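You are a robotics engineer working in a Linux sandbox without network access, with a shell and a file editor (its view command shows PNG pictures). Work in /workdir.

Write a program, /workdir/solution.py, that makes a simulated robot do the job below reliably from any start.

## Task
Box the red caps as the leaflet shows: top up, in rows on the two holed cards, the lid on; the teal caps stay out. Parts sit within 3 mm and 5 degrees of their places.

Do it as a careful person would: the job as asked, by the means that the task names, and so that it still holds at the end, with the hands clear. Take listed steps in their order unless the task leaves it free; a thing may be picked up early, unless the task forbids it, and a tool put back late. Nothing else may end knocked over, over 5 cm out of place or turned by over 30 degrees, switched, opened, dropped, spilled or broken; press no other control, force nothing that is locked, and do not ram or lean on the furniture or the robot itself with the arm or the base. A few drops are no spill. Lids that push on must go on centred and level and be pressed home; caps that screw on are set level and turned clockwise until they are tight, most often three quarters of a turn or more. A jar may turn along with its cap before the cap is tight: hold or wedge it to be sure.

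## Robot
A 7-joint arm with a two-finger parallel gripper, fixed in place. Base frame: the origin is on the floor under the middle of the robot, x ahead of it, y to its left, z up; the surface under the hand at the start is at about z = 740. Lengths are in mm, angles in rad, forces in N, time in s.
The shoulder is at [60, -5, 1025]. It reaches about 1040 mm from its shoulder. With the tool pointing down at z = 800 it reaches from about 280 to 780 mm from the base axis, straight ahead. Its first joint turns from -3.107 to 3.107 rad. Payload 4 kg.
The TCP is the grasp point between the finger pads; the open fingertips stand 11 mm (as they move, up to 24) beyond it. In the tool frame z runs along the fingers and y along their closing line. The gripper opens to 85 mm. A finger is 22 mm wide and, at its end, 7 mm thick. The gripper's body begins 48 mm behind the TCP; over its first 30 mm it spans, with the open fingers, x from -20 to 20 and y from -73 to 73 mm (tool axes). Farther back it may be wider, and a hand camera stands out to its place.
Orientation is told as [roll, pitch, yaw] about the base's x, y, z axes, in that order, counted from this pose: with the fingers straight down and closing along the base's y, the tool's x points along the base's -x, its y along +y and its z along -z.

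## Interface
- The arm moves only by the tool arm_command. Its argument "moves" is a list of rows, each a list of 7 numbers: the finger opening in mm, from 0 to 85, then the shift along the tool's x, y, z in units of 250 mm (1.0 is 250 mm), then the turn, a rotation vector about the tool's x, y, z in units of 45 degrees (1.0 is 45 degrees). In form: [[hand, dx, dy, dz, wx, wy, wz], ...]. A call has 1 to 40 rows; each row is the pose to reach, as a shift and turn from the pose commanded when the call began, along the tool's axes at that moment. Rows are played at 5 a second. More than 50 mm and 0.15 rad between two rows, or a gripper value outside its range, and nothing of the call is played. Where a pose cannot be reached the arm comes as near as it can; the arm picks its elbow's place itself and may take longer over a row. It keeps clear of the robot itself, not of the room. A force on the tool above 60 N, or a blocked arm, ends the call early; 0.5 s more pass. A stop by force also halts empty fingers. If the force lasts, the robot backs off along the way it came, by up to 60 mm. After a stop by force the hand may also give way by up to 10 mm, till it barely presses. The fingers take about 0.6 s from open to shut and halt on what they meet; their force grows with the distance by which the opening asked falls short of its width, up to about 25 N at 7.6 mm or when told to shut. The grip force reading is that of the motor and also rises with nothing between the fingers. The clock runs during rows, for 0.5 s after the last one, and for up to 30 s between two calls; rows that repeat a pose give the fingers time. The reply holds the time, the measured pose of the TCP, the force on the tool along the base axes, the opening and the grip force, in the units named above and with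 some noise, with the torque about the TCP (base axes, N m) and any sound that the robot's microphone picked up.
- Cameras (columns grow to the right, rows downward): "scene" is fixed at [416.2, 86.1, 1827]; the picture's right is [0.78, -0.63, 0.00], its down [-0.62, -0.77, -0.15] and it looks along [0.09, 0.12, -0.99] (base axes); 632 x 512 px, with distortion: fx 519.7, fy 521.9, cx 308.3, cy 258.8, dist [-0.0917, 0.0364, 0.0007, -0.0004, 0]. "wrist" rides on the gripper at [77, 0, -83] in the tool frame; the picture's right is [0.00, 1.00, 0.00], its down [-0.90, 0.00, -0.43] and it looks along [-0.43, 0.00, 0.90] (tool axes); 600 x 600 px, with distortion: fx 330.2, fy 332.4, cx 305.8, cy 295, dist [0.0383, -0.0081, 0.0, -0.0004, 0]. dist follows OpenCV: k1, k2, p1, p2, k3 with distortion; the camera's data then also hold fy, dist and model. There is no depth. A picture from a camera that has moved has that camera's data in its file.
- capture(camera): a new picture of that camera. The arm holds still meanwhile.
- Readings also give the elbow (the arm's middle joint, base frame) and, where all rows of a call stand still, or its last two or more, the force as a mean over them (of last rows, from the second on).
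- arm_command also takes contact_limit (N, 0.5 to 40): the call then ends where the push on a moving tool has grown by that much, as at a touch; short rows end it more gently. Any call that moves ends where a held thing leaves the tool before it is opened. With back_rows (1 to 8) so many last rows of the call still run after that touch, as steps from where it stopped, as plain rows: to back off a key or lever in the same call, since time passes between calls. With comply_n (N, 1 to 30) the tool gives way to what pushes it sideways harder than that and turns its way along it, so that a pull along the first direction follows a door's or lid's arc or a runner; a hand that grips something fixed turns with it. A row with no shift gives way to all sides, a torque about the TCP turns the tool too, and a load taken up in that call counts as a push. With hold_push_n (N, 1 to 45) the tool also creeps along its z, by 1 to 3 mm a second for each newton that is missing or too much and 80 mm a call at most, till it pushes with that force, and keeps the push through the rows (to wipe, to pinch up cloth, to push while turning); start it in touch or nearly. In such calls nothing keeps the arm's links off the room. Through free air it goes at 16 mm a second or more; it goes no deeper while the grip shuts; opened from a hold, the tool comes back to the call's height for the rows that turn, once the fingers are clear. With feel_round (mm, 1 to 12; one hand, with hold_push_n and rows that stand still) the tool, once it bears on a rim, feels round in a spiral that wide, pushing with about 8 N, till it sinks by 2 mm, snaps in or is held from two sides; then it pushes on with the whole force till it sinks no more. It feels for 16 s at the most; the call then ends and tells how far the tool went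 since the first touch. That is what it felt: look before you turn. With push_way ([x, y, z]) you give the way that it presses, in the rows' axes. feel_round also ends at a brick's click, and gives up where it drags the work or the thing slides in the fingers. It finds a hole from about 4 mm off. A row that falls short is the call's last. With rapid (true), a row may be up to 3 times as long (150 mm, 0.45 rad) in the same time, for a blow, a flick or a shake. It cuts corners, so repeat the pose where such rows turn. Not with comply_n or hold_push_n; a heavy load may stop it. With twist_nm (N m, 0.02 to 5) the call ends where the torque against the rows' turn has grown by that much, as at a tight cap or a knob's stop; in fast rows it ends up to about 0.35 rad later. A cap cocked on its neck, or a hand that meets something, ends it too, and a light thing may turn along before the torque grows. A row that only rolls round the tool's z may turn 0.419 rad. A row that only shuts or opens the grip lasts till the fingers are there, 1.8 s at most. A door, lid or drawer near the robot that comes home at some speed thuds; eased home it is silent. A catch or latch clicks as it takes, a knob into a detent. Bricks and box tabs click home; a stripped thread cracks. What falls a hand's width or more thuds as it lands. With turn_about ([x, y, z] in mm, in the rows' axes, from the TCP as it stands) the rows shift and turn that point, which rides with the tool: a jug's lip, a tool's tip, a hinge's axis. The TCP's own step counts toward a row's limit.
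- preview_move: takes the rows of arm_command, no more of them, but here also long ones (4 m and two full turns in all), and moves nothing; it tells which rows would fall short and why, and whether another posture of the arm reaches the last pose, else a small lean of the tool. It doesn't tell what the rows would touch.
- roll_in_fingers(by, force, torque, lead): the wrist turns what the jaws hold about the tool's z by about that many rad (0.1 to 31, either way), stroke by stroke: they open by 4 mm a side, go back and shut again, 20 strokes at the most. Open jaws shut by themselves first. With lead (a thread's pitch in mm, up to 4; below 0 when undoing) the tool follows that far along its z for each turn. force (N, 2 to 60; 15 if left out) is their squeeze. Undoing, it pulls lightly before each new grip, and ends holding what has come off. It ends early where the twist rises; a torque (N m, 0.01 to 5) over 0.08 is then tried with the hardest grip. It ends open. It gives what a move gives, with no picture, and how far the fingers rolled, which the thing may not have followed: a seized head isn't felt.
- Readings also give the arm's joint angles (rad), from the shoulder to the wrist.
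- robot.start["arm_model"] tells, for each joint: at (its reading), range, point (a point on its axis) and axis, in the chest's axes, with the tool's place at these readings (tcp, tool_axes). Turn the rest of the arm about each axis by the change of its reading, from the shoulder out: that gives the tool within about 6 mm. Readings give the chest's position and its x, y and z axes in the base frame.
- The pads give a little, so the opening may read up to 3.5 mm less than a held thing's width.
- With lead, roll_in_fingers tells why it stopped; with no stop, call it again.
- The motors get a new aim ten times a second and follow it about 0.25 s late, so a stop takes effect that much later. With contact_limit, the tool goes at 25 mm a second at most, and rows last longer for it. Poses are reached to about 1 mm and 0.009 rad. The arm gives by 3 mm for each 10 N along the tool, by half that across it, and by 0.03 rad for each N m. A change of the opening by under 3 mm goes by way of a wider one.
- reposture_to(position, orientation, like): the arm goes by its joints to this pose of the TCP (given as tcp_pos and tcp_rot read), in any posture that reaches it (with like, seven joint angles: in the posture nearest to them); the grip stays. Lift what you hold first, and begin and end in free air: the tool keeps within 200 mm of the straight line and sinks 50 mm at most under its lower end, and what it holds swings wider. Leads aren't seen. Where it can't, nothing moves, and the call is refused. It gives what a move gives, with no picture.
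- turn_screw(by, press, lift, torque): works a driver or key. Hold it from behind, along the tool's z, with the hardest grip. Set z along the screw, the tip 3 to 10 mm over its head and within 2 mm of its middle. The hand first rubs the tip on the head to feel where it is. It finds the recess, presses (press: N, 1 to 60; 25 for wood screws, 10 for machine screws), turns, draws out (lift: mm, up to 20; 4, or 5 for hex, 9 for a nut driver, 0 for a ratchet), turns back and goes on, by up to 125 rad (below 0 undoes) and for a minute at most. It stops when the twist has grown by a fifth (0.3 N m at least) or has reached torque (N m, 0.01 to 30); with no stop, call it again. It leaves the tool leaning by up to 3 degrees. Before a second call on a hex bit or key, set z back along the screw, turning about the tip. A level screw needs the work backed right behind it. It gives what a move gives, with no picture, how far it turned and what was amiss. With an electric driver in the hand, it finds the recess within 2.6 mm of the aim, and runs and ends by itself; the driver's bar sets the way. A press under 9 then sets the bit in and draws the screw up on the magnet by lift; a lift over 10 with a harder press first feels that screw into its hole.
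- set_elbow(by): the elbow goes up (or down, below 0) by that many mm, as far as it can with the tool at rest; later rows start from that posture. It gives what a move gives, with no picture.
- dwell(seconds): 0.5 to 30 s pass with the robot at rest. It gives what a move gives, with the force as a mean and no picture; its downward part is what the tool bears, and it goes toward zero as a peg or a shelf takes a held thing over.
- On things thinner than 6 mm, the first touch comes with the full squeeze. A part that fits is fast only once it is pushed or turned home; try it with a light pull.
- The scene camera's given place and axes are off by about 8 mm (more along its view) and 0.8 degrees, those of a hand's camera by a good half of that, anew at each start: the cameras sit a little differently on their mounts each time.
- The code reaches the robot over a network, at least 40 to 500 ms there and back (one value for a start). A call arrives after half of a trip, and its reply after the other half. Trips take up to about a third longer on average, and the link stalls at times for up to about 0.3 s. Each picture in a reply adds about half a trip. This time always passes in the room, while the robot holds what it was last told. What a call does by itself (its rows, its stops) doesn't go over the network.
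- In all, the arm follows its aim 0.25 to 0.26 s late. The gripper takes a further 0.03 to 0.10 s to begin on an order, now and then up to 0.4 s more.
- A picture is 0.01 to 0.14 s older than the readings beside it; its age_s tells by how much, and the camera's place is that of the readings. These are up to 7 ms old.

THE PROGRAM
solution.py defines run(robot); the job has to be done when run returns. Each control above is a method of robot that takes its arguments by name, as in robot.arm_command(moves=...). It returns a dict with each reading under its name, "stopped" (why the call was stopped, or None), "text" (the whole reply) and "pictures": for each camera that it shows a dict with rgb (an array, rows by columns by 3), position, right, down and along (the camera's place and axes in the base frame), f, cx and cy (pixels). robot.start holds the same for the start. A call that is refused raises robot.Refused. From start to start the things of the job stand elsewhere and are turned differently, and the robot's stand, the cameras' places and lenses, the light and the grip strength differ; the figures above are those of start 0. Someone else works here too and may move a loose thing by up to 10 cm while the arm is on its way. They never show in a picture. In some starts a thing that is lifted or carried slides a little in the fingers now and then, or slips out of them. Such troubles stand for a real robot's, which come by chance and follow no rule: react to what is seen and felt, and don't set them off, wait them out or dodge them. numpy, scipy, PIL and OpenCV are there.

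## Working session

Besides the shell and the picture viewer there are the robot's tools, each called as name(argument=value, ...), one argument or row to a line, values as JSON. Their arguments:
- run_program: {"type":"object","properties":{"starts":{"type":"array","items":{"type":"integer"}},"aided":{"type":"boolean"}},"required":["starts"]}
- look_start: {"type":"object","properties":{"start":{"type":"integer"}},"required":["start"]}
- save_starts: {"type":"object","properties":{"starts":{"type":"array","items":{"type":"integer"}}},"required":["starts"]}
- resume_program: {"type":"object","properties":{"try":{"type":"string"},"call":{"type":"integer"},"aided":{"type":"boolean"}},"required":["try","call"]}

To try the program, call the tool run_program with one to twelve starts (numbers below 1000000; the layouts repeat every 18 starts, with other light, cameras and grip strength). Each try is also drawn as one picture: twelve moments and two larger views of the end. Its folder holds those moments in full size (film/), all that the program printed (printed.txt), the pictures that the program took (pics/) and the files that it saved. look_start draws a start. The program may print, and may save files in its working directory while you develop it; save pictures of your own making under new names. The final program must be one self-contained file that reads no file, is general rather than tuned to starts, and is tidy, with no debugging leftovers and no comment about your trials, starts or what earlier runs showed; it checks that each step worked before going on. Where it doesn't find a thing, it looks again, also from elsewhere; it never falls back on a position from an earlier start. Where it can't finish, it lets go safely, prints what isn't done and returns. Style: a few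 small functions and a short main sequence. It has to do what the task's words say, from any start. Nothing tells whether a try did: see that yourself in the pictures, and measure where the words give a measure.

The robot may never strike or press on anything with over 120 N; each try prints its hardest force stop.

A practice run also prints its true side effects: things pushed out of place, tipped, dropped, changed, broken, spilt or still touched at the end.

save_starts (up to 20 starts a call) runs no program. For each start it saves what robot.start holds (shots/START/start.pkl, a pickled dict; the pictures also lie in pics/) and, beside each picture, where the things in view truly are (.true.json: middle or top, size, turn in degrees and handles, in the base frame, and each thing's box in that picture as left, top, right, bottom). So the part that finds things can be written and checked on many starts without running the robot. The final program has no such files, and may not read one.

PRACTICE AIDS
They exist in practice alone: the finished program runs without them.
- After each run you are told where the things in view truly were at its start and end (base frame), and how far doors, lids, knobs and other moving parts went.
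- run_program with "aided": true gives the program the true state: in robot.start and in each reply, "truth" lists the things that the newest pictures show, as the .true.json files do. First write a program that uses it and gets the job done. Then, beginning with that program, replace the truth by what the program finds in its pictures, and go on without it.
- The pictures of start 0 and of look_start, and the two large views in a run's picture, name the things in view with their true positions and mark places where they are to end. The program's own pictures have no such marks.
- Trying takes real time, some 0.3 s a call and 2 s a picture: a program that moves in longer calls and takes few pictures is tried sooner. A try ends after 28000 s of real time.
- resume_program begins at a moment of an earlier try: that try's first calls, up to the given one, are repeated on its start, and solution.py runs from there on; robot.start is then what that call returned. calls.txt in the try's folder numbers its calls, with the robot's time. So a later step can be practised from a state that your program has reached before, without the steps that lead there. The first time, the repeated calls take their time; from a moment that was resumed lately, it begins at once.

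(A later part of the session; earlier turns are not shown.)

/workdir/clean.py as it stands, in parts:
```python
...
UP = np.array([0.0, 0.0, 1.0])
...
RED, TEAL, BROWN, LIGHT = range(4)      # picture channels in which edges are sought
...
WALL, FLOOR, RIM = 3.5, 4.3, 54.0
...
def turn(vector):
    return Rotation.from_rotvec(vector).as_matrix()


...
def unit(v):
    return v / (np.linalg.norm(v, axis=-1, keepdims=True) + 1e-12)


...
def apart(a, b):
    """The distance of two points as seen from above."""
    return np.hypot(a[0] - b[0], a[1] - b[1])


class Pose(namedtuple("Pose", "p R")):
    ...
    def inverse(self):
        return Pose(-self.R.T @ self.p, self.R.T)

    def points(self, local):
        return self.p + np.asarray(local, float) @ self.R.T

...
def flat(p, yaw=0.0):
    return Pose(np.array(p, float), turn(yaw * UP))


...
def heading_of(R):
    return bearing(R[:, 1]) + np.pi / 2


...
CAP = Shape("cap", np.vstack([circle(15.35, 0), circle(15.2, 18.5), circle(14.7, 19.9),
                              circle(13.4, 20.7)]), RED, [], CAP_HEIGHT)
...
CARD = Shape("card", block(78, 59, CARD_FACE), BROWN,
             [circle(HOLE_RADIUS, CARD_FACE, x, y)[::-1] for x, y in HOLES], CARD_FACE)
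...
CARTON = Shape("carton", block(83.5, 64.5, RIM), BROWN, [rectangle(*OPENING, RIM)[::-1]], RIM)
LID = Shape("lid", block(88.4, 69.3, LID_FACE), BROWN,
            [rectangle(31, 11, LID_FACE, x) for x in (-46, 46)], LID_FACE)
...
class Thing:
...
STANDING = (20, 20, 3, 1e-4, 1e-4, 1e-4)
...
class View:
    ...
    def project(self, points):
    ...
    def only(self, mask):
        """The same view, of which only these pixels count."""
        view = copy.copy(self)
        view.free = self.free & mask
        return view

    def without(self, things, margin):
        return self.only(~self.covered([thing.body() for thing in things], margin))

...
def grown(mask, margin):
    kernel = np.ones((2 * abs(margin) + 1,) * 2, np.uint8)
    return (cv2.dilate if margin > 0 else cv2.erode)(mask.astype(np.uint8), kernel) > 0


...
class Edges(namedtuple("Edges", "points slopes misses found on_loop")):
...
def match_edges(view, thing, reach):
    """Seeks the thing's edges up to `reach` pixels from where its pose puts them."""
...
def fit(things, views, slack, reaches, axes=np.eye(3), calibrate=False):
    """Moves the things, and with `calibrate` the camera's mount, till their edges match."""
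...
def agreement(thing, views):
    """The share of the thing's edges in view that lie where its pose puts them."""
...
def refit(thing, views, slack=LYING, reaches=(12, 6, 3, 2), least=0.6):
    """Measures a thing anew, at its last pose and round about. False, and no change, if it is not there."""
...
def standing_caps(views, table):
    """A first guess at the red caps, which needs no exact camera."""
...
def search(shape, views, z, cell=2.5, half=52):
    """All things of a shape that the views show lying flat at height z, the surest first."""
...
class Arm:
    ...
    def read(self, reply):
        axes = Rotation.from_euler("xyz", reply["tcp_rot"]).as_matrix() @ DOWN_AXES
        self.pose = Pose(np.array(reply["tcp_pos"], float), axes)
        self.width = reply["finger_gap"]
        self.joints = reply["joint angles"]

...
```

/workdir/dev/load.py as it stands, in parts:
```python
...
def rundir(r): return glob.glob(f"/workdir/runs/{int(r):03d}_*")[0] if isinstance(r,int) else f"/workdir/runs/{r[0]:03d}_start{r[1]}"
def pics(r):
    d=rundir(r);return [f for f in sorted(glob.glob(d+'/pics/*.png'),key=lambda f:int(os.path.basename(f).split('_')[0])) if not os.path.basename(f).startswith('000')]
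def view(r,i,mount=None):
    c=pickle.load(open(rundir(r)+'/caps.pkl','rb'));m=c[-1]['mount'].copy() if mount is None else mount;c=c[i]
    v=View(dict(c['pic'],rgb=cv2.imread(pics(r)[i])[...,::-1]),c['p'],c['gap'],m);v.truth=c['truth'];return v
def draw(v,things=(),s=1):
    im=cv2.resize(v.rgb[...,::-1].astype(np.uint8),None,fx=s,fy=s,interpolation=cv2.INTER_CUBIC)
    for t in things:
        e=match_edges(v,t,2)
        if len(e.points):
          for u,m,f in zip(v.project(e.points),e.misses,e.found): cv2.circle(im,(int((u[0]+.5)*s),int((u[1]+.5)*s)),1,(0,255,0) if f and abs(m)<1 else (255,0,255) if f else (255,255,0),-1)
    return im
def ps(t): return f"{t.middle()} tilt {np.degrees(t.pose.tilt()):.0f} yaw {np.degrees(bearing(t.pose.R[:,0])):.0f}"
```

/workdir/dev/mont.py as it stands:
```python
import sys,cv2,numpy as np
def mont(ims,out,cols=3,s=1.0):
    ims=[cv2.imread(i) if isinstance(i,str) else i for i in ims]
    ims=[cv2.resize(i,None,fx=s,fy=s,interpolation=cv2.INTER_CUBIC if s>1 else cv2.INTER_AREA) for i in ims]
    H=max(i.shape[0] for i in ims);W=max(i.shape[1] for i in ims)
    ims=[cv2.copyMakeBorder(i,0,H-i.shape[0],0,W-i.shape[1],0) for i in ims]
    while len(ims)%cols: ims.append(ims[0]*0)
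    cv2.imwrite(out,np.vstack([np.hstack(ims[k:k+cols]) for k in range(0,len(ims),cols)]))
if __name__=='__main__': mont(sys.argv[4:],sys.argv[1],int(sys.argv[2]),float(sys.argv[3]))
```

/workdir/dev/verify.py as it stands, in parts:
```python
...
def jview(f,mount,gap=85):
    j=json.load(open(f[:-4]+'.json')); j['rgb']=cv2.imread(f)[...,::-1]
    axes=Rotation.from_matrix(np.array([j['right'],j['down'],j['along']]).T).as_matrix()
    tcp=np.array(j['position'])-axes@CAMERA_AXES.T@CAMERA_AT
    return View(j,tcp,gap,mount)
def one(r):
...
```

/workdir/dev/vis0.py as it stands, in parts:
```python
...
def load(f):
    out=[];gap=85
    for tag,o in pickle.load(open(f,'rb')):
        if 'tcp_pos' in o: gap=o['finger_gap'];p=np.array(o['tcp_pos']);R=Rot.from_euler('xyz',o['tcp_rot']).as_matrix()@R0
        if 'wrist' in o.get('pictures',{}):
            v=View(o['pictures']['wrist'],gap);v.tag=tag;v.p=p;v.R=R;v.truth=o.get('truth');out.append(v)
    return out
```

View /workdir/dev/t49.png

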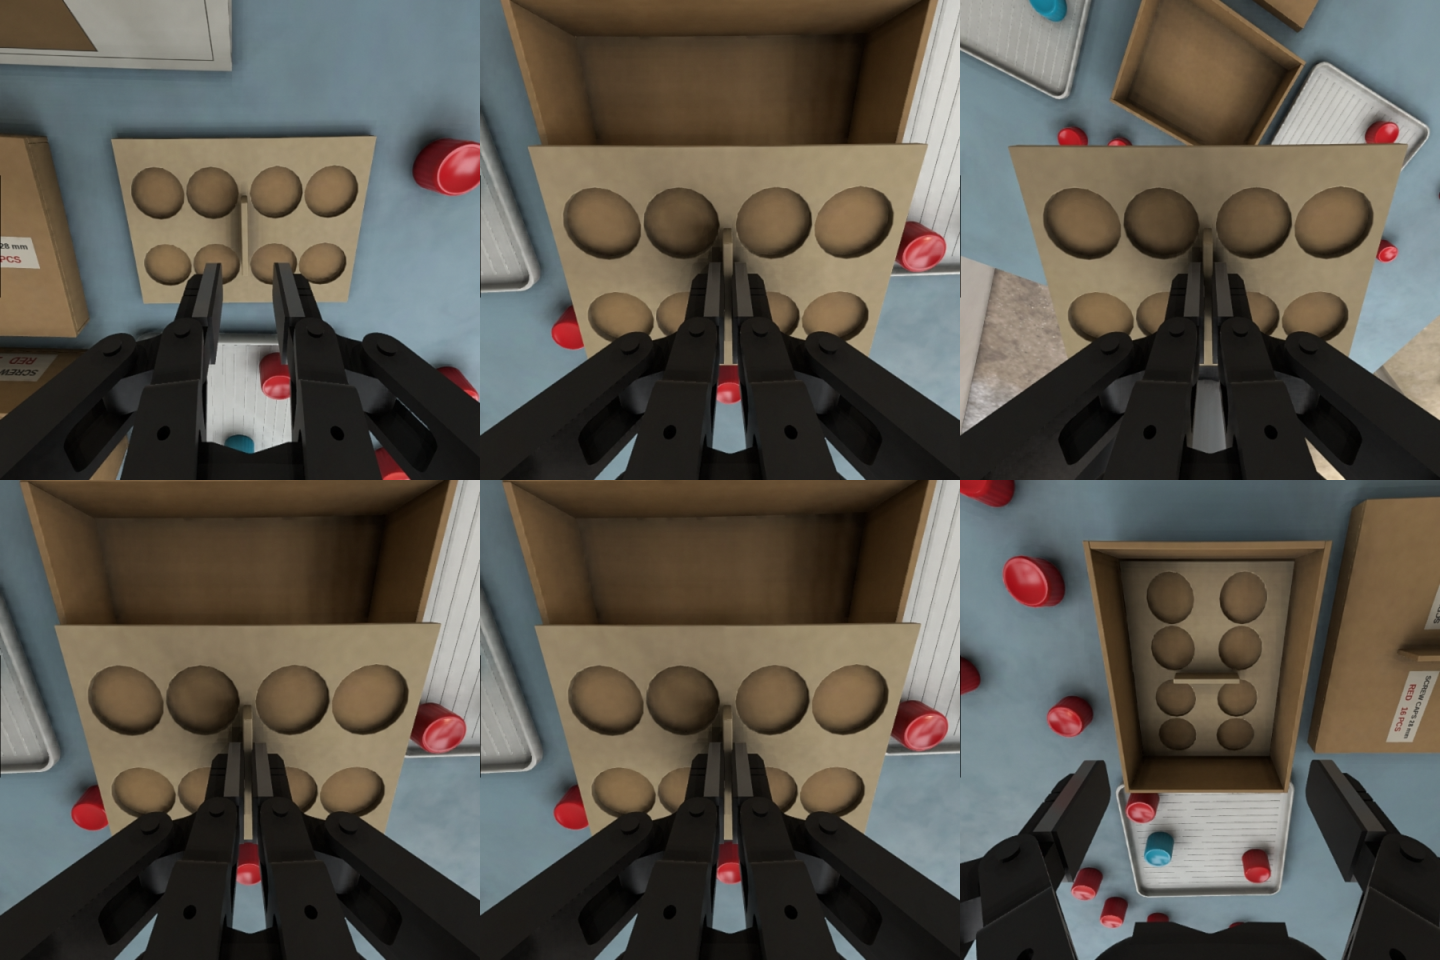

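View /workdir/dev/t32.png

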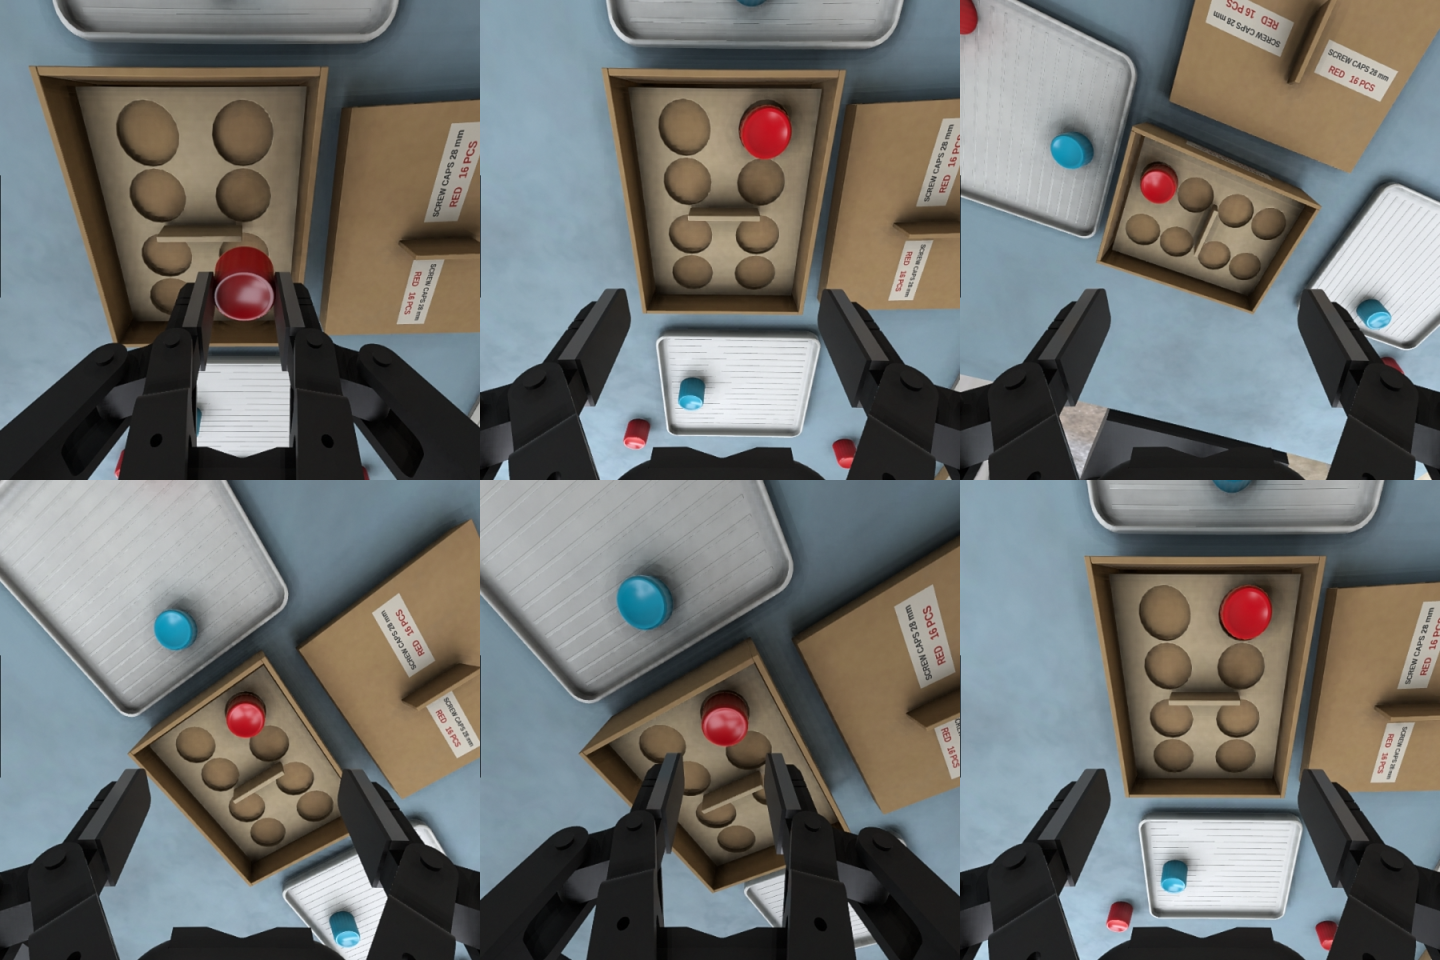

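View /workdir/dev/t26.png

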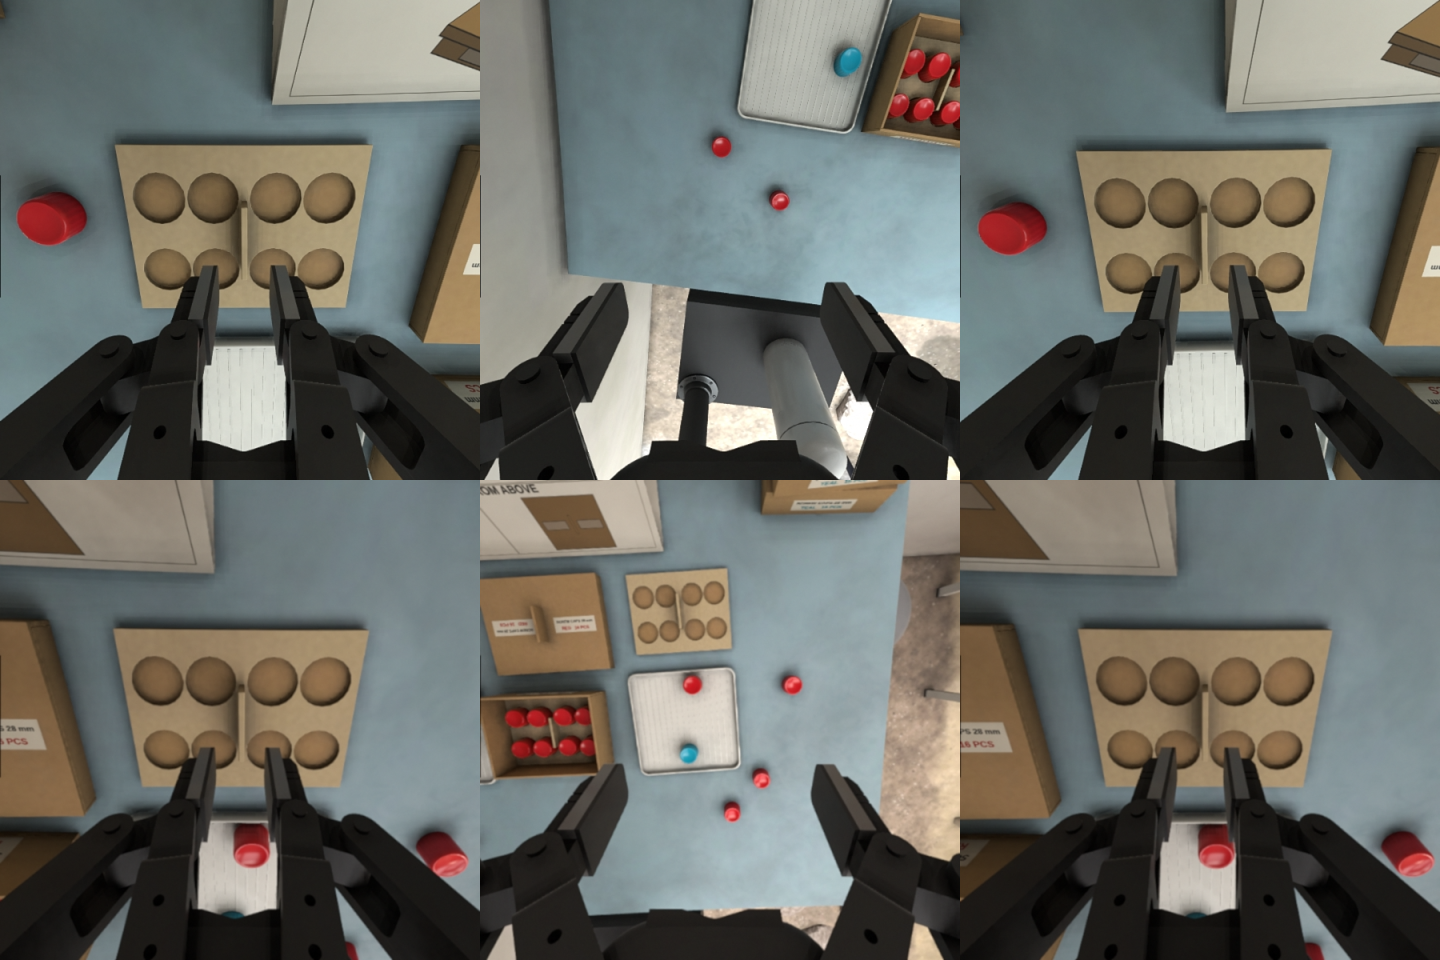

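```bash
cd /workdir; ls shots | tr '\n' ' '; python3 - <<'EOF'
import json,glob
for s in (8,9,26,27):
    for f in glob.glob(f'shots/{s}/pics/*scene.true.json'):
        t=json.load(open(f))
        t=t if isinstance(t,list) else t.get('things',t)
        print(s,[(x.get('name'),x.get('middle'),x.get('turn',x.get('turned'))) for x in t if 'tray' in x.get('name','')])
EOF
cat > dev/cartonview.py <<'EOF'
import sys; sys.path.insert(0,'/workdir/dev')
exec(open('/workdir/dev/verify.py').read().split("def one(r)")[0])
def calib(r):
    cache=f'/workdir/dev/cal_{r[0]}_{r[1]}.pkl'
    if os.path.exists(cache): 
        m,t,p,R=pickle.load(open(cache,'rb')); return m,t,Thing(CARTON,Pose(p,R))
    fs=pics(r); mount=np.zeros(6)
    views=[jview(f,mount) for f in fs[:10]]
    table=740.
    caps=standing_caps(views[:7],table); fit(caps,views[:7],STANDING,(10,8,5,3,2),calibrate=True)
    cartons,cards,lids=(search(s,views[:7],table) for s in (CARTON,CARD,LID))
    parts=[cartons[0],lids[0],*cards[:2]]
    fit(parts+caps,views,(20,20,3,1e-4,1e-4,.2),(5,3,2,2),calibrate=True)
    table=np.median([p.pose.p[2] for p in parts])
    pickle.dump((mount,table,cartons[0].pose.p,cartons[0].pose.R),open(cache,'wb'))
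    return mount,table,cartons[0]
if __name__=='__main__':
    r=(16,49); mount,table,carton=calib(r); print(mount,table,ps(carton))
    ims=[]
    for n in ('052','068','083'):
        v=jview(rundir(r)+f'/pics/{n}_wrist.png',mount,3)
        m=np.ones((600,600),bool); m[172:]=False; v=v.only(m)
        c=Thing(CARTON,carton.pose); print(n,agreement(c,[v]),refit(c,[v]),ps(c),agreement(c,[v]), 'lean',np.degrees(np.arcsin(v.hand.R[2,0])))
        ims.append(draw(v,[c],2)[:400])
    mont(ims,'/workdir/dev/t.png',1)
EOF
python3 dev/cartonview.py
```

```text
0 1 10 11 12 13 14 15 16 17 2 3 4 5 6 7 8 9 8 []
9 []
[-0.46  3.31  3.96 -0.   -0.    0.  ] 740.6059019557026 [581.11 260.17 767.31] tilt 0 yaw 88
052 0.8541666666666666 True [581.11 260.26 767.16] tilt 0 yaw 88 0.9166666666666666 lean 2.157117102253829
068 0.5217391304347826 False [581.11 260.17 767.31] tilt 0 yaw 88 0.5217391304347826 lean 2.1526246862684864
083 0.875 True [581.1  260.08 767.43] tilt 0 yaw 88 1.0 lean 2.3119674315390712
```

View /workdir/dev/t.png

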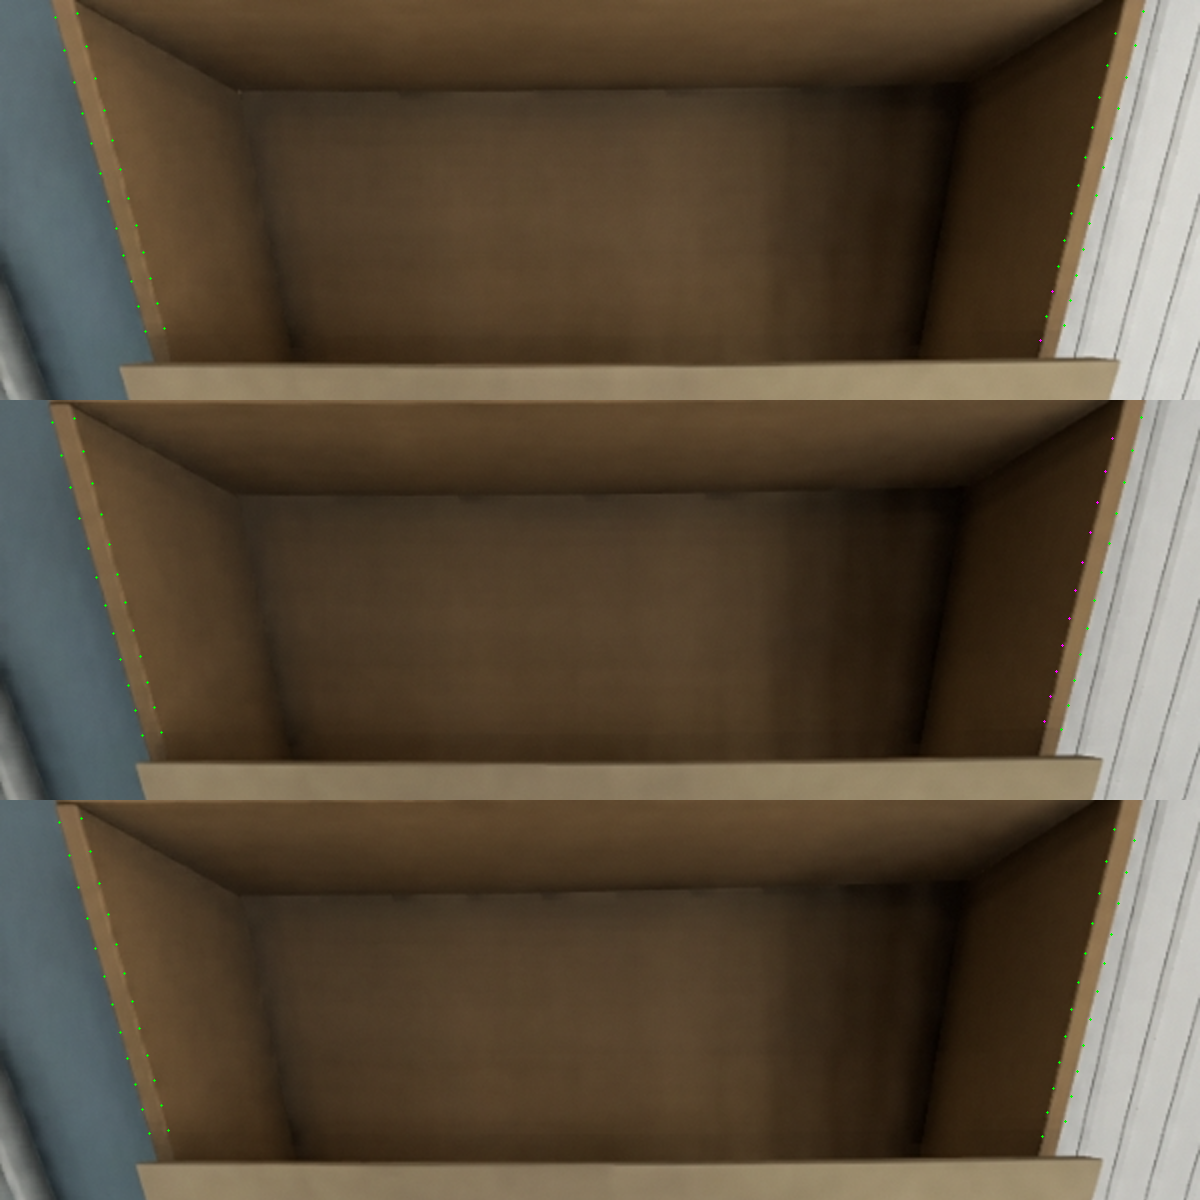

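```bash
cd /workdir; cat build.sh; ls dev/*.py; cat dev/x_log.py 2>/dev/null | head -80; python3 - <<'EOF'
import json,glob
for d in sorted(glob.glob('runs/01[256]_start*')):
    j=json.load(open(d+'/pics/000_wrist.json')); print(d[5:],j['f'],j['cx'],j['cy'],j['dist'][:2],end=' | ')
print()
t=json.load(open(glob.glob('shots/8/pics/*scene.true.json')[0])); print(type(t), t[0] if isinstance(t,list) else list(t)[:5])
EOF
```

```text
#!/bin/bash
cd /workdir; cat src/*.py > clean.py
if [ "$1" = clean ]; then cp clean.py solution.py; else cat clean.py dev/shim.py $@ > solution.py; fi
python3 -c "import ast;ast.parse(open('solution.py').read())" && wc -l clean.py
dev/a1.py
dev/a2.py
dev/base.py
dev/capset.py
dev/cartonview.py
dev/e1.py
dev/e2.py
dev/e3.py
dev/e4.py
dev/e5.py
dev/e6.py
dev/exset.py
dev/geo.py
dev/geo2.py
dev/holset.py
dev/invset.py
dev/load.py
dev/mont.py
dev/push.py
dev/shim.py
dev/stats.py
dev/sub.py
dev/t1.py
dev/t2.py
dev/t3.py
dev/t4.py
dev/t5.py
dev/t6.py
dev/verify.py
dev/vis0.py
dev/x_cover.py
dev/x_drop.py
dev/x_drop2.py
dev/x_flip.py
dev/x_move.py
012_start18 330.2 305.8 295.0 [0.0383, -0.0081] | 012_start19 330.2 305.8 295.0 [0.0383, -0.0081] | 012_start20 330.2 305.8 295.0 [0.0383, -0.0081] | 012_start21 330.2 305.8 295.0 [0.0383, -0.0081] | 012_start22 330.2 305.8 295.0 [0.0383, -0.0081] | 012_start23 330.2 305.8 295.0 [0.0383, -0.0081] | 012_start25 330.2 305.8 295.0 [0.0383, -0.0081] | 012_start28 330.2 305.8 295.0 [0.0383, -0.0081] | 012_start29 330.2 305.8 295.0 [0.0383, -0.0081] | 012_start33 330.2 305.8 295.0 [0.0383, -0.0081] | 012_start34 330.2 305.8 295.0 [0.0383, -0.0081] | 012_start35 330.2 305.8 295.0 [0.0383, -0.0081] | 015_start36 330.2 305.8 295.0 [0.0383, -0.0081] | 015_start37 330.2 305.8 295.0 [0.0383, -0.0081] | 015_start38 330.2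 305.8 295.0 [0.0383, -0.0081] | 015_start39 330.2 305.8 295.0 [0.0383, -0.0081] | 015_start40 330.2 305.8 295.0 [0.0383, -0.0081] | 015_start41 330.2 305.8 295.0 [0.0383, -0.0081] | 015_start42 330.2 305.8 295.0 [0.0383, -0.0081] | 015_start43 330.2 305.8 295.0 [0.0383, -0.0081] | 015_start44 330.2 305.8 295.0 [0.0383, -0.0081] | 015_start45 330.2 305.8 295.0 [0.0383, -0.0081] | 015_start46 330.2 305.8 295.0 [0.0383, -0.0081] | 015_start47 330.2 305.8 295.0 [0.0383, -0.0081] | 016_start24 330.2 305.8 295.0 [0.0383, -0.0081] | 016_start26 330.2 305.8 295.0 [0.0383, -0.0081] | 016_start27 330.2 305.8 295.0 [0.0383, -0.0081] | 016_start30 330.2 305.8 295.0 [0.0383, -0.0081] | 016_start31 330.2 305.8 295.0 [0.0383, -0.0081] | 016_start32 330.2 305.8 295.0 [0.0383, -0.0081] | 016_start48 330.2 305.8 295.0 [0.0383, -0.0081] | 016_start49 330.2 305.8 295.0 [0.0383, -0.0081] | 016_start50 330.2 305.8 295.0 [0.0383, -0.0081] | 016_start51 330.2 305.8 295.0 [0.0383, -0.0081] | 016_start52 330.2 305.8 295.0 [0.0383, -0.0081] | 016_start53 330.2 305.8 295.0 [0.0383, -0.0081] | 
<class 'dict'> ['time_s', 'things']
```

```bash
cd /workdir; cat dev/shim.py; cat dev/stats.py; head -c 2500 runs/012_start18/dbg.txt; python3 - <<'EOF'
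import json,glob
for s in (8,9):
    t=json.load(open(glob.glob(f'shots/{s}/pics/*scene.true.json')[0]))['things']
    print(s,[x for x in t if 'tray' in json.dumps(x)])
EOF
```

```text
# ================= development logging =================
import pickle as _pk, time as _tm, traceback as _tb
np.set_printoptions(precision=1, suppress=True, linewidth=200)
_f = open('dbg.txt', 'w'); _caps = []; _S = {'n': 0, 't': 0, 'truth': None, 'b': None, 'ag': 0, 'hook': None}
def L(*a): print(f"[{_S['n']} {_S['t']:.0f}s]", *a, file=_f, flush=True)
def _ps(p): return f"{p.p} r{np.degrees(Rotation.from_matrix(p.R).as_euler('xyz'))}"
def _pt(t): return f"{t.shape.name} mid {t.middle()} tilt {np.degrees(t.pose.tilt()):.0f} axis {np.degrees(bearing(t.pose.R[:, 2])):.0f} yaw {np.degrees(bearing(t.pose.R[:, 0])):.0f}{_true(t)}"
class _R:
    def __init__(s, r): s.r = r; s.start = r.start; s.Refused = r.Refused
    def __getattr__(s, k):
        def f(**kw):
            if _S['hook'] and k == 'arm_command': kw = _S['hook'](kw)
            o = getattr(s.r, k)(**kw); _S['n'] += 1; _S['t'] = o.get('time', _S['t'])
            if o.get('truth') and k == 'capture': _S['truth'] = o['truth']
            if o.get('stopped'): L('  STOP', o['stopped'][:70], o['tcp_pos'], 'F', o['force'], 'gap', o['finger_gap'])
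            for key in o:
                if not key.startswith('stopped in row') and key not in ('stopped','text','time','tcp_pos','tcp_rot','force','mean force','torque','finger_gap','grip_force','joint angles','elbow',"joints allow a turn about the tool's z of",'chest position','chest axes','truth','pictures','taken','mean torque'): L('  KEY', key, str(o[key])[:200])
            if k == 'reposture_to': L('  REPOSTURE from', np.array(_S['b'].arm.joints))
            if k == 'capture':
                a = _S['b'].arm; pic = {q: w for q, w in o['pictures'][kw['camera']].items() if q != 'rgb'}
                _caps.append(dict(n=_S['n'], pic=pic, p=a.pose.p, gap=a.width, mount=a.mount.copy(), truth=o.get('truth')))
                L('  pic', len(_caps) - 1, a.pose.p, 'q', np.array(a.joints))
            return o
        return f
def _wrap(name, show):
    g = globals(); f = g[name]
    def w(*a, **k):
        try: r = f(*a, **k)
        except Exception as e: L(name, 'raised', repr(e)); raise
        s = show(r, *a, **k)
        if s: L(name, s)
        return r
    g[name] = w
def _true(t):
    c = [x for x in (_S['truth'] or []) if t.shape.name in x['name']]
    if not c: return ''
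    x = min(c, key=lambda x: np.linalg.norm(np.array(x['centre']) - t.middle()))
    return f" true {x['centre']} {x['yaw']} tilt {x['tilt']}" if apart(x['centre'], t.middle()) < 25 else ''
_bf = best_fit
def best_fit(*a, **k): r = _bf(*a, **k); _S['ag'] = r[0]; return r
_tops = []
_rf = refit
def refit(t, *a, **k):
    r = _rf(t, *a, **k)
    if t.shape is CAP_TOP:
        b = _S['b']; p = b.carton.pose.inverse().points(t.pose.p); h = min(HOLES, key=lambda h: apart(h, p))
        _tops.append(f"({p[0]-h[0]:.1f},{p[1]-h[1]:.1f};{_S['ag']:.2f})")
    else: L('refit', f"{t.shape.name} {r} ag {_S['ag']:.2f} {_ps(t.pose)}{_true(t)}")
    return r
_cc = check_caps
def check_caps(b):
    _tops.clear()
    try: _cc(b)
    finally: L('TOPS', b.layers, *_tops, 'card', b.card.p)
_wrap('survey', lambda r, b: f"mount {b.arm.mount[:3]} {b.arm.mount[3:]*1000} table {b.table:.1f} caps {len(b.caps)} trays {len(b.trays)} teal {len(b.teal_caps)}\n" + '\n'.join("    " + _pt(t) for t in b.things() if t.shape is not CAP or astray(b, t)))
_wrap('look_again', lambda r, b: f"caps {len(b.caps)} + {len(b.filled)} trays {len(b.trays)} teal {len(b.teal_caps)}\n" + '\n'.join("    " + _pt(t) for t in [b.carton, b.lid, *b.cards, *[c for c in b.caps if astray(b, c)]]) + f"\n    true tilted {[(x['name'], x['centre'], x['tilt']) for x in _S['truth'] or [] if x['tilt'] > 2]}")
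_wrap('examine', lambda r, b, c, n: _pt(c))
_wrap('search_fallen', lambda r, *a: f"{r[0]:.2f} {_pt(r[1]) if r[1] else ''}")
_wrap('relocate_carton', lambda r, b, v: f"{r} {_pt(b.carton)}")
_wrap('measure_grip', lambda r, b, v: f"{b.held.shape.name} ag {_S['ag']:.2f} {_ps(b.grip)}")
_wrap('set_down', lambda r, b, hand, *a: f"{r} err {b.arm.pose.p - hand.p} {b.held.shape.name}")
_wrap('draw_clear', lambda r, b, c: f"from {c.middle()} to {b.arm.pose.p}")
_wrap('hover_over', lambda r, b, c: f"cost {r[0].cost:.1f} gap {r[0].gap}" if r[0].cost > 3 else '')
_wrap('close_on', lambda r, b, t, hand, *a: f"{r} {t.shape.name} at {t.pose.p} err {b.arm.pose.p - hand.p} w {b.arm.width} head {np.degrees(heading_of(hand.R)):.0f} lean {np.degrees(np.arcsin(hand.R[2, 0])):.0f}")
_wrap('misplaced', lambda r, b, t, h: f"{r:.1f} {t.shape.name} {_ps(b.carton.pose.inverse() @ t.pose)}")
_wrap('put_down', lambda r, b: f"at {b.arm.pose.p} lean {np.degrees(np.arcsin(b.arm.pose.R[2, 0])):.0f}")
for _n in ('lay_card', 'fill_card', 'close_lid', 'recover', 'uncover'): _wrap(_n, lambda *a: 'done')
_settle = Arm.settle
def _settle2(self, goal, within):
    log = []; mv = self.move
    def e(): return f"{self.pose.p - goal.p}{np.round(rotvec(self.pose.R @ goal.R.T) * 1000).astype(int)}"
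    def m(*a, **k): r = mv(*a, **k); log.append(e()); return r
    log.append(e()); self.move = m
    try: return _settle(self, goal, within)
    finally: del self.move; L('  settle', within, len(log) - 1, log[0], '>', log[-1])
Arm.settle = _settle2
_B = Bench
class Bench(_B):
    def __init__(s, r): _S['b'] = s; super().__init__(r)
_run = run
def run(robot):
    t = _tm.time()
    try: _run(_R(robot))
    except Exception: L(_tb.format_exc()); raise
    finally: _pk.dump(_caps, open('caps.pkl', 'wb')); L('real', round(_tm.time() - t))
import re,sys,glob,numpy as np
np.set_printoptions(precision=2,suppress=True,linewidth=200)
def vec(s): return np.array(s.split(),float)
for d in sorted(glob.glob(f'/workdir/runs/{sys.argv[1]}_*')):
    t=open(d+'/dbg.txt').read()
    off=np.array([vec(m) for m in re.findall(r'SEATED.*off \[(.*?)\]',t)]).reshape(-1,3)
    err=np.array([vec(m) for m in re.findall(r'set_down True err \[(.*?)\] cap',t)]).reshape(-1,3)
    ag=[float(m) for m in re.findall(r'refit cap \w+ ag (\S+).*\n.*SEATED',t)]
    ag2=[float(m) for m in re.findall(r'refit cap \w+ ag (\S+).*\n.*measure_grip',t)]
    agc=[float(m) for m in re.findall(r'refit carton True ag (\S+)',t)]
    agh=[float(m) for m in re.findall(r'refit cap True ag (\S+) \[\S+ +\S+ +74[0-5]| 73\d',t) if m]
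    if len(off): print(d[-8:],'n',len(off),'maxoff %.1f'%np.hypot(*off[:,:2].T).max(),'zerr',err[:,2].min(),err[:,2].max(),'ag top',min(ag),'held',min(ag2),'carton',min(agc),'hover',min(agh))
[1 6s]   REPOSTURE from [ 1.2  0.5 -0.   1.4  0.   1.3  1.9]
[3 7s]   pic 0 [ 561.1   72.9 1137.7] q [ 0.2  0.2  0.1  1.3 -0.   1.3  0. ]
[7 13s]   pic 1 [ 400.9 -123.8 1101. ] q [-0.2  0.1  0.3  1.6 -0.1  1.4  1. ]
[10 19s]   pic 2 [ 656.5  -33.2 1089.6] q [ 0.2  0.6  0.4  0.9 -0.1  1.5 -0.7]
[13 25s]   pic 3 [ 654.7  103.5 1084.8] q [ 0.   0.6 -0.1  1.  -0.1  1.4  0.8]
[16 30s]   pic 4 [ 400.   204.  1097.6] q [ 0.6  0.2  0.   1.5  0.1  1.4 -1. ]
[19 37s]   pic 5 [ 447.2  419.5 1095.7] q [ 0.6  0.6 -0.3  0.9  0.1  1.6  0.8]
[22 43s]   pic 6 [ 569.2  458.5 1066.3] q [ 0.9  0.7  0.1  0.8  0.2  1.3 -0.7]
[25 73s]   pic 7 [585.2 167.  895.4] q [ 0.1  0.7 -0.4  1.3  0.3  1.1  1.3]
[28 77s]   pic 8 [594.6 116.9 859.8] q [-0.4  1.  -0.7  1.3 -0.1  1.1  1.8]
[32 86s]   pic 9 [562.6 225.2 894.3] q [ 0.7  0.8  0.6  1.4 -0.4  1.2 -1.1]
[32 86s] survey mount [2.2 0.7 2.6] [-3.6 -2.7 -3.5] table 739.9 caps 16 trays 2 teal 2
    carton mid [577.9 198.7 766.4] tilt 0 axis -36 yaw -88
    lid mid [743.6 192.5 749.3] tilt 0 axis 72 yaw 96
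    card mid [747.3   0.3 743. ] tilt 0 axis -123 yaw 89
    card mid [752.9 419.8 743. ] tilt 0 axis 141 yaw 90
    tray mid [574.9 -35.1 745.3] tilt 0 axis -81 yaw 90
    tray mid [575.2 395.1 745.1] tilt 0 axis 59 yaw 90
    cap mid [574.  342.4 754.7] tilt 0 axis -25 yaw -0
    cap mid [521.8 -35.3 754.5] tilt 0 axis 9 yaw -0
[36 106s]   pic 10 [748.1  -0.9 826.2] q [ 0.1  1.1  0.3  0.7 -0.3  1.4  0.1]
[36 106s] refit card True ag 0.98 [747.1   0.3 739.9] r[-0.  -0.  88.9]
[38 111s]   settle 1.0 1 [-0.2 -1.8 -0.2][-5  2 -7] > [-0.1 -0.3  0.4][-5  2  2]
[40 115s] close_on True card at [747.1   0.3 739.9] err [-0.7  0.8 -0.7] w 4.0 head -1 lean 0
[43 120s]   pic 11 [529.7 197.6 839.9] q [ 0.6  0.7  0.3  1.6 -0.3  0.9 -0.1]
[43 120s] refit carton True ag 0.95 [577.8 198.7 739.3] r[ -0.    0.  -87.9]
[43 120s] measure_grip card ag 0.83 [ 0.8 -0.  32.4] r[-179.9    0.1  -90. ]
[48 129s]   settle 0.6 3 [ 0.5 -0.8 -1.3][-1  3 -5] > [-0.  -0.1  0. ][-1  1 -5]
[51 135s]   settle 0.6 2 [-1.   0.1  1. ][-1  3 -5] > [-0.1 -0.   0. ][-1  3  4]
[52 137s]   STOP stopped in row 5: the force on the tool changed by as much as was aske [576.3, 198.5, 776.3] F [0.5, -0.5, 1.3] gap 4.0
[52 137s] set_down True err [-0.6 -0.1 -0.3] card
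[56 145s]   pic 12 [579.7 164.6 879.3] q [ 0.3  0.7 -0.1  1.4  0.   1.1  1.3]
[56 145s] refit carton True ag 1.00 [578.2 198.6 739.2] r[ -0.    0.  -87.9]
[56 145s] refit card True ag 0.98 [577.2 198.3 743.8] r[-0.1 -0.2 98 []
9 []
```

```bash
cd /workdir; for d in runs/013_start8 runs/013_start9; do grep -m2 "    tray" $d/dbg.txt; done; python3 - <<'EOF'
import re,glob,numpy as np
cat={}
for d in sorted(glob.glob('runs/01[234]_*')):
    L=open(d+'/dbg.txt').read().split('\n')
    for i,l in enumerate(L):
        m=re.search(r'measure_grip (\w+) ag (\S+)',l)
        if m:
            cat.setdefault('grip '+m[1],[]).append(float(m[2]))
            for k in range(i-1,i-4,-1):
                mm=re.search(r'refit (\w+) (\w+) ag (\S+)',L[k])
                if mm: cat.setdefault(f'carry {m[1]}: {mm[1]}',[]).append(float(mm[3]))
                else: break
for k,v in cat.items(): print(k,len(v),np.round(np.percentile(v,[0,2,10,50]),2))
EOF
```

```text
    tray mid [ 582.  -322.1  746. ] tilt 0 axis 73 yaw 87
    tray mid [586.3  80.9 745.4] tilt 0 axis 74 yaw 90
    tray mid [ 580.2 -131.7  745.9] tilt 0 axis -94 yaw 92
    tray mid [575.8 295.  745.7] tilt 0 axis -86 yaw 90
grip card 63 [0.77 0.83 0.84 0.88]
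carry card: carton 63 [0.74 0.78 0.86 0.98]
grip cap 556 [0.81 0.95 1.   1.  ]
carry cap: card 556 [0.   0.62 0.77 0.94]
carry cap: carton 556 [0.7  0.82 0.88 0.99]
grip lid 30 [0.8  0.8  0.81 0.83]
carry lid: carton 30 [0.81 0.81 0.85 0.98]
```

```bash
cd /workdir; cat > dev/tol.py <<'EOF'
import sys,re; sys.path.insert(0,'/workdir/dev')
exec(open('/workdir/dev/load.py').read())
from multiprocessing import Pool
TOL=[0.0]
def good(self): return self.found&(np.abs(self.misses)<np.maximum(1.0,TOL[0]*np.linalg.norm(self.slopes,axis=1)))
Edges.good=property(good)
def vec(s): return np.array(s.split(),float)
def one(r):
    L=open(rundir(r)+'/dbg.txt').read().split('\n'); rng=np.random.default_rng(r[1]); out=[]
    for i,l in enumerate(L):
        m=re.search(r'measure_grip (\w+) ag \S+ \[(.*?)\] r\[(.*?)\]',l)
        if not m or (m[1]=='cap' and rng.random()>.3): continue
        k=i
        while ' pic ' not in L[k]: k-=1
        n=int(re.search(r'pic (\d+)',L[k])[1]); c=re.search(r'refit carton True ag \S+ \[(.*?)\] r\[(.*?)\]',L[k+1])
        v=view(r,n); held=Thing({'cap':CAP,'card':CARD,'lid':LID}[m[1]],v.hand@Pose(vec(m[2]),Rotation.from_euler('xyz',vec(m[3]),degrees=True).as_matrix()))
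        v=v.only(~grown(v.patches[RED],4)).without([held],8)
        pose=flat(vec(c[1]),np.radians(vec(c[2])[2]))
        far=v.project(pose.p+64.5*turn(heading_of(v.hand.R)*UP)[:,0]+RIM*UP)[1]
        moves=[(rng.uniform(4,100)**1*unit(np.r_[rng.normal(size=2),0])*rng.choice([1,.25]),rng.normal(0,.05)) for _ in range(10)]
        row=[m[1],far,np.degrees(np.arcsin(v.hand.R[2,0]))]
        for t in (0,.5):
            TOL[0]=t; th=Thing(CARTON,pose); refit(th,[v]); ag=agreement(th,[v]); bad=0
            for d,a in moves:
                th=Thing(CARTON,Pose(pose.p+d,turn(a*UP)@pose.R))
                if refit(th,[v]) and apart(th.pose.p,pose.p)>1.2: bad+=1
            row+=[ag,bad]
        out.append(row)
    return out
if __name__=='__main__':
    rs=[(int(os.path.basename(d)[:3]),int(d.split('start')[1])) for d in sorted(glob.glob(f'/workdir/runs/{sys.argv[1]}_*'))]
    with Pool(2) as p: R=sum(p.map(one,rs),[])
    for k in ('card','lid','cap'):
        a=np.array([r[1:] for r in R if r[0]==k]); print(k,len(a),'ag 1px',np.percentile(a[:,2],[0,10,50]),'ag .5mm',np.percentile(a[:,4],[0,10,50]),'false',a[:,3].sum(),a[:,5].sum(),'of',10*len(a))
        if k!='cap': print(a[np.argsort(a[:,1])])
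EOF
time python3 dev/tol.py 012
```

```text
card 24 ag 1px [0.82 0.88 0.98] ag .5mm [0.91 0.97 1.  ] false 14.0 15.0 of 240
[[ 15.33  -0.42   0.98   0.     0.98   1.  ]
 [  8.86  -0.34   0.97   0.     0.97   0.  ]
 [ 18.63  -0.21   0.98   2.     1.     2.  ]
 [-11.85  -0.11   0.95   1.     1.     1.  ]
 [ 14.07  -0.09   0.83   2.     1.     2.  ]
 [ 15.6   -0.08   1.     1.     1.     1.  ]
 [-11.7    0.02   0.87   0.     0.97   0.  ]
 [-31.91   2.13   0.95   1.     0.95   1.  ]
 [ 11.47   9.83   0.98   1.     0.98   1.  ]
 [ 49.6   10.13   0.82   0.     0.99   0.  ]
 [ 42.87  14.24   0.99   1.     1.     1.  ]
 [ 43.34  17.32   1.     1.     1.     1.  ]
 [ 62.1   17.86   0.97   1.     1.     1.  ]
 [ 66.45  19.53   1.     0.     1.     0.  ]
 [ 75.97  19.85   0.98   0.     0.98   0.  ]
 [ 74.04  21.9    1.     1.     1.     1.  ]
 [ 78.17  22.08   0.99   1.     0.99   1.  ]
 [ 67.72  23.82   1.     0.     1.     0.  ]
 [ 94.85  29.87   0.96   1.     0.96   1.  ]
 [103.06  29.94   1.     0.     1.     0.  ]
 [106.82  30.02   0.97   0.     0.97   0.  ]
 [109.37  33.79   1.     0.     1.     0.  ]
 [114.25  37.76   0.91   0.     0.91   0.  ]
 [140.76  42.37   1.     0.     1.     0.  ]]
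lid 12 ag 1px [0.85 0.86 0.97] ag .5mm [0.98 1.   1.  ] false 28.0 30.0 of 120
[[11.69 -0.12  0.86  2.    1.    2.  ]
 [24.9  -0.09  1.    1.    1.    1.  ]
 [29.41  0.57  0.97  2.    1.    2.  ]
 [26.45  1.82  0.98  1.    1.    1.  ]
 [31.59  4.32  0.95  3.    1.    3.  ]
 [43.    5.79  1.    3.    1.    3.  ]
 [51.62  5.86  0.85  5.    1.    5.  ]
 [28.67  5.89  1.    4.    1.    4.  ]
 [30.25  6.15  0.86  2.    1.    3.  ]
 [ 8.82  8.11  1.    2.    1.    3.  ]
 [52.79 10.09  0.89  1.    0.98  1.  ]
 [54.86 10.12  1.    2.    1.    2.  ]]
cap 64 ag 1px [0.79 0.85 0.99] ag .5mm [0.93 0.99 1.  ] false 79.0 86.0 of 640
real	0m55.538s
user	1m32.922s
sys	0m0.931s
```

```bash
cd /workdir; cat > dev/tol2.py <<'EOF'
import sys,re; sys.path.insert(0,'/workdir/dev')
exec(open('/workdir/dev/load.py').read())
from multiprocessing import Pool
def good(self): return self.found&(np.abs(self.misses)<np.maximum(1.0,.5*np.linalg.norm(self.slopes,axis=1)))
Edges.good=property(good)
def vec(s): return np.array(s.split(),float)
def direc(th,v):
    e=match_edges(v,th,2); q=th.pose.inverse().points(e.points); end=np.abs(q[:,0])-80>np.abs(q[:,1])-61
    return min(e.good[g].mean() if g.sum()>5 else 1 for g in (end,~end)) if len(q) else 0
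def one(r):
    L=open(rundir(r)+'/dbg.txt').read().split('\n'); rng=np.random.default_rng(r[1]); out=[]
    for k,l in enumerate(L[:-4]):
        n=re.search(r' pic (\d+)',l); c=re.search(r'refit carton True ag \S+ \[(.*?)\] r\[(.*?)\]',L[k+1])
        if not (n and c) or 'relocate_carton' in L[k+2] or 'relocate_carton' in L[k+3]: continue
        m=None
        for j in range(k+2,k+4):
            if ' pic ' in L[j]: break
            m=m or re.search(r'measure_grip (\w+) ag \S+ \[(.*?)\] r\[(.*?)\]',L[j])
        v=view(r,int(n[1])); v=v.only(~grown(v.patches[RED],4))
        if m: v=v.without([Thing({'cap':CAP,'card':CARD,'lid':LID}[m[1]],v.hand@Pose(vec(m[2]),Rotation.from_euler('xyz',vec(m[3]),degrees=True).as_matrix()))],8)
        pose=flat(vec(c[1]),np.radians(vec(c[2])[2]))
        th=Thing(CARTON,pose); refit(th,[v]); kind=m[1] if m else 'above'
        out.append((kind,True,agreement(th,[v]),direc(th,v),0,r,int(n[1])))
        for _ in range(10 if kind in('card','lid') else 1):
            d,a=rng.uniform(4,100)*unit(np.r_[rng.normal(size=2),0])*rng.choice([1,.25]),rng.normal(0,.05)
            th=Thing(CARTON,Pose(pose.p+d,turn(a*UP)@pose.R))
            ok=refit(th,[v]); err=apart(th.pose.p,pose.p)
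            out.append((kind,False,agreement(th,[v]) if ok and err>1.2 else 0,direc(th,v),err,r,int(n[1])))
    return out
if __name__=='__main__':
    rs=[(int(os.path.basename(d)[:3]),int(d.split('start')[1])) for d in sorted(glob.glob(f'/workdir/runs/{sys.argv[1]}_*'))]
    with Pool(2) as p: R=sum(p.map(one,rs),[])
    pickle.dump(R,open('/workdir/dev/tol2.pkl','wb'))
    for k in ('card','lid','cap','above'):
        t=np.array([r[2:4] for r in R if r[0]==k and r[1]]); f=np.array([r[2:5] for r in R if r[0]==k and not r[1]])
        print(k,len(t),'true ag',np.percentile(t[:,0],[0,1,10]),'dir',np.percentile(t[:,1],[0,1,10]),'| moved',len(f),'false at .6/.7/.75/.8',[(f[:,0]>x).sum() for x in (.6,.7,.75,.8)],'with dir>.6',((f[:,0]>.6)&(f[:,1]>.6)).sum(), 'errs',np.sort(f[(f[:,0]>.6)&(f[:,1]>.6),2]))
    print(sorted([r for r in R if r[1]],key=lambda r:min(r[2],r[3]))[:8])
EOF
time python3 dev/tol2.py '01[234]'
```

```text
card 63 true ag [0.91 0.92 0.97] dir [0.84 0.87 0.96] | moved 630 false at .6/.7/.75/.8 [np.int64(38), np.int64(26), np.int64(23), np.int64(22)] with dir>.6 26 errs [ 2.04  2.04  2.95  3.27  5.17  7.45  8.38  8.63  9.33 10.47 14.26 15.48 15.49 15.73 15.79 16.   17.12 19.63 19.91 21.33 24.25 31.62 32.36 33.11 40.19 49.92]
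lid 30 true ag [0.97 0.97 0.98] dir [0.95 0.95 0.97] | moved 300 false at .6/.7/.75/.8 [np.int64(64), np.int64(39), np.int64(18), np.int64(14)] with dir>.6 20 errs [ 8.38 10.77 11.04 11.83 12.2  12.3  13.28 13.73 14.33 16.45 19.32 19.73 22.23 23.21 23.32 23.59 34.24 44.89 57.13 86.2 ]
cap 556 true ag [0.71 0.96 0.99] dir [0.13 0.95 0.99] | moved 556 false at .6/.7/.75/.8 [np.int64(77), np.int64(42), np.int64(33), np.int64(29)] with dir>.6 0 errs []
above 689 true ag [0.75 0.91 1.  ] dir [0.23 0.89 1.  ] | moved 689 false at .6/.7/.75/.8 [np.int64(76), np.int64(42), np.int64(20), np.int64(13)] with dir>.6 0 errs []
[('cap', True, np.float64(0.7102272727272727), np.float64(0.1346153846153846), 0, (13, 22), 52), ('cap', True, np.float64(0.72), np.float64(0.1568627450980392), 0, (13, 22), 51), ('above', True, np.float64(0.7542372881355932), np.float64(0.23076923076923078), 0, (12, 22), 109), ('above', True, np.float64(0.7818181818181819), np.float64(0.2391304347826087), 0, (12, 22), 180), ('above', True, np.float64(0.7672413793103449), np.float64(0.24), 0, (12, 22), 24), ('above', True, np.float64(0.8269230769230769), np.float64(0.275), 0, (12, 22), 216), ('above', True, np.float64(0.7627118644067796), np.float64(0.2777777777777778), 0, (12, 22), 154), ('above', True, np.float64(0.7844827586206896), np.float64(0.2857142857142857), 0, (12, 22), 70)]
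real	2m15.415s
user	3m52.445s
sys	0m7.972s
```

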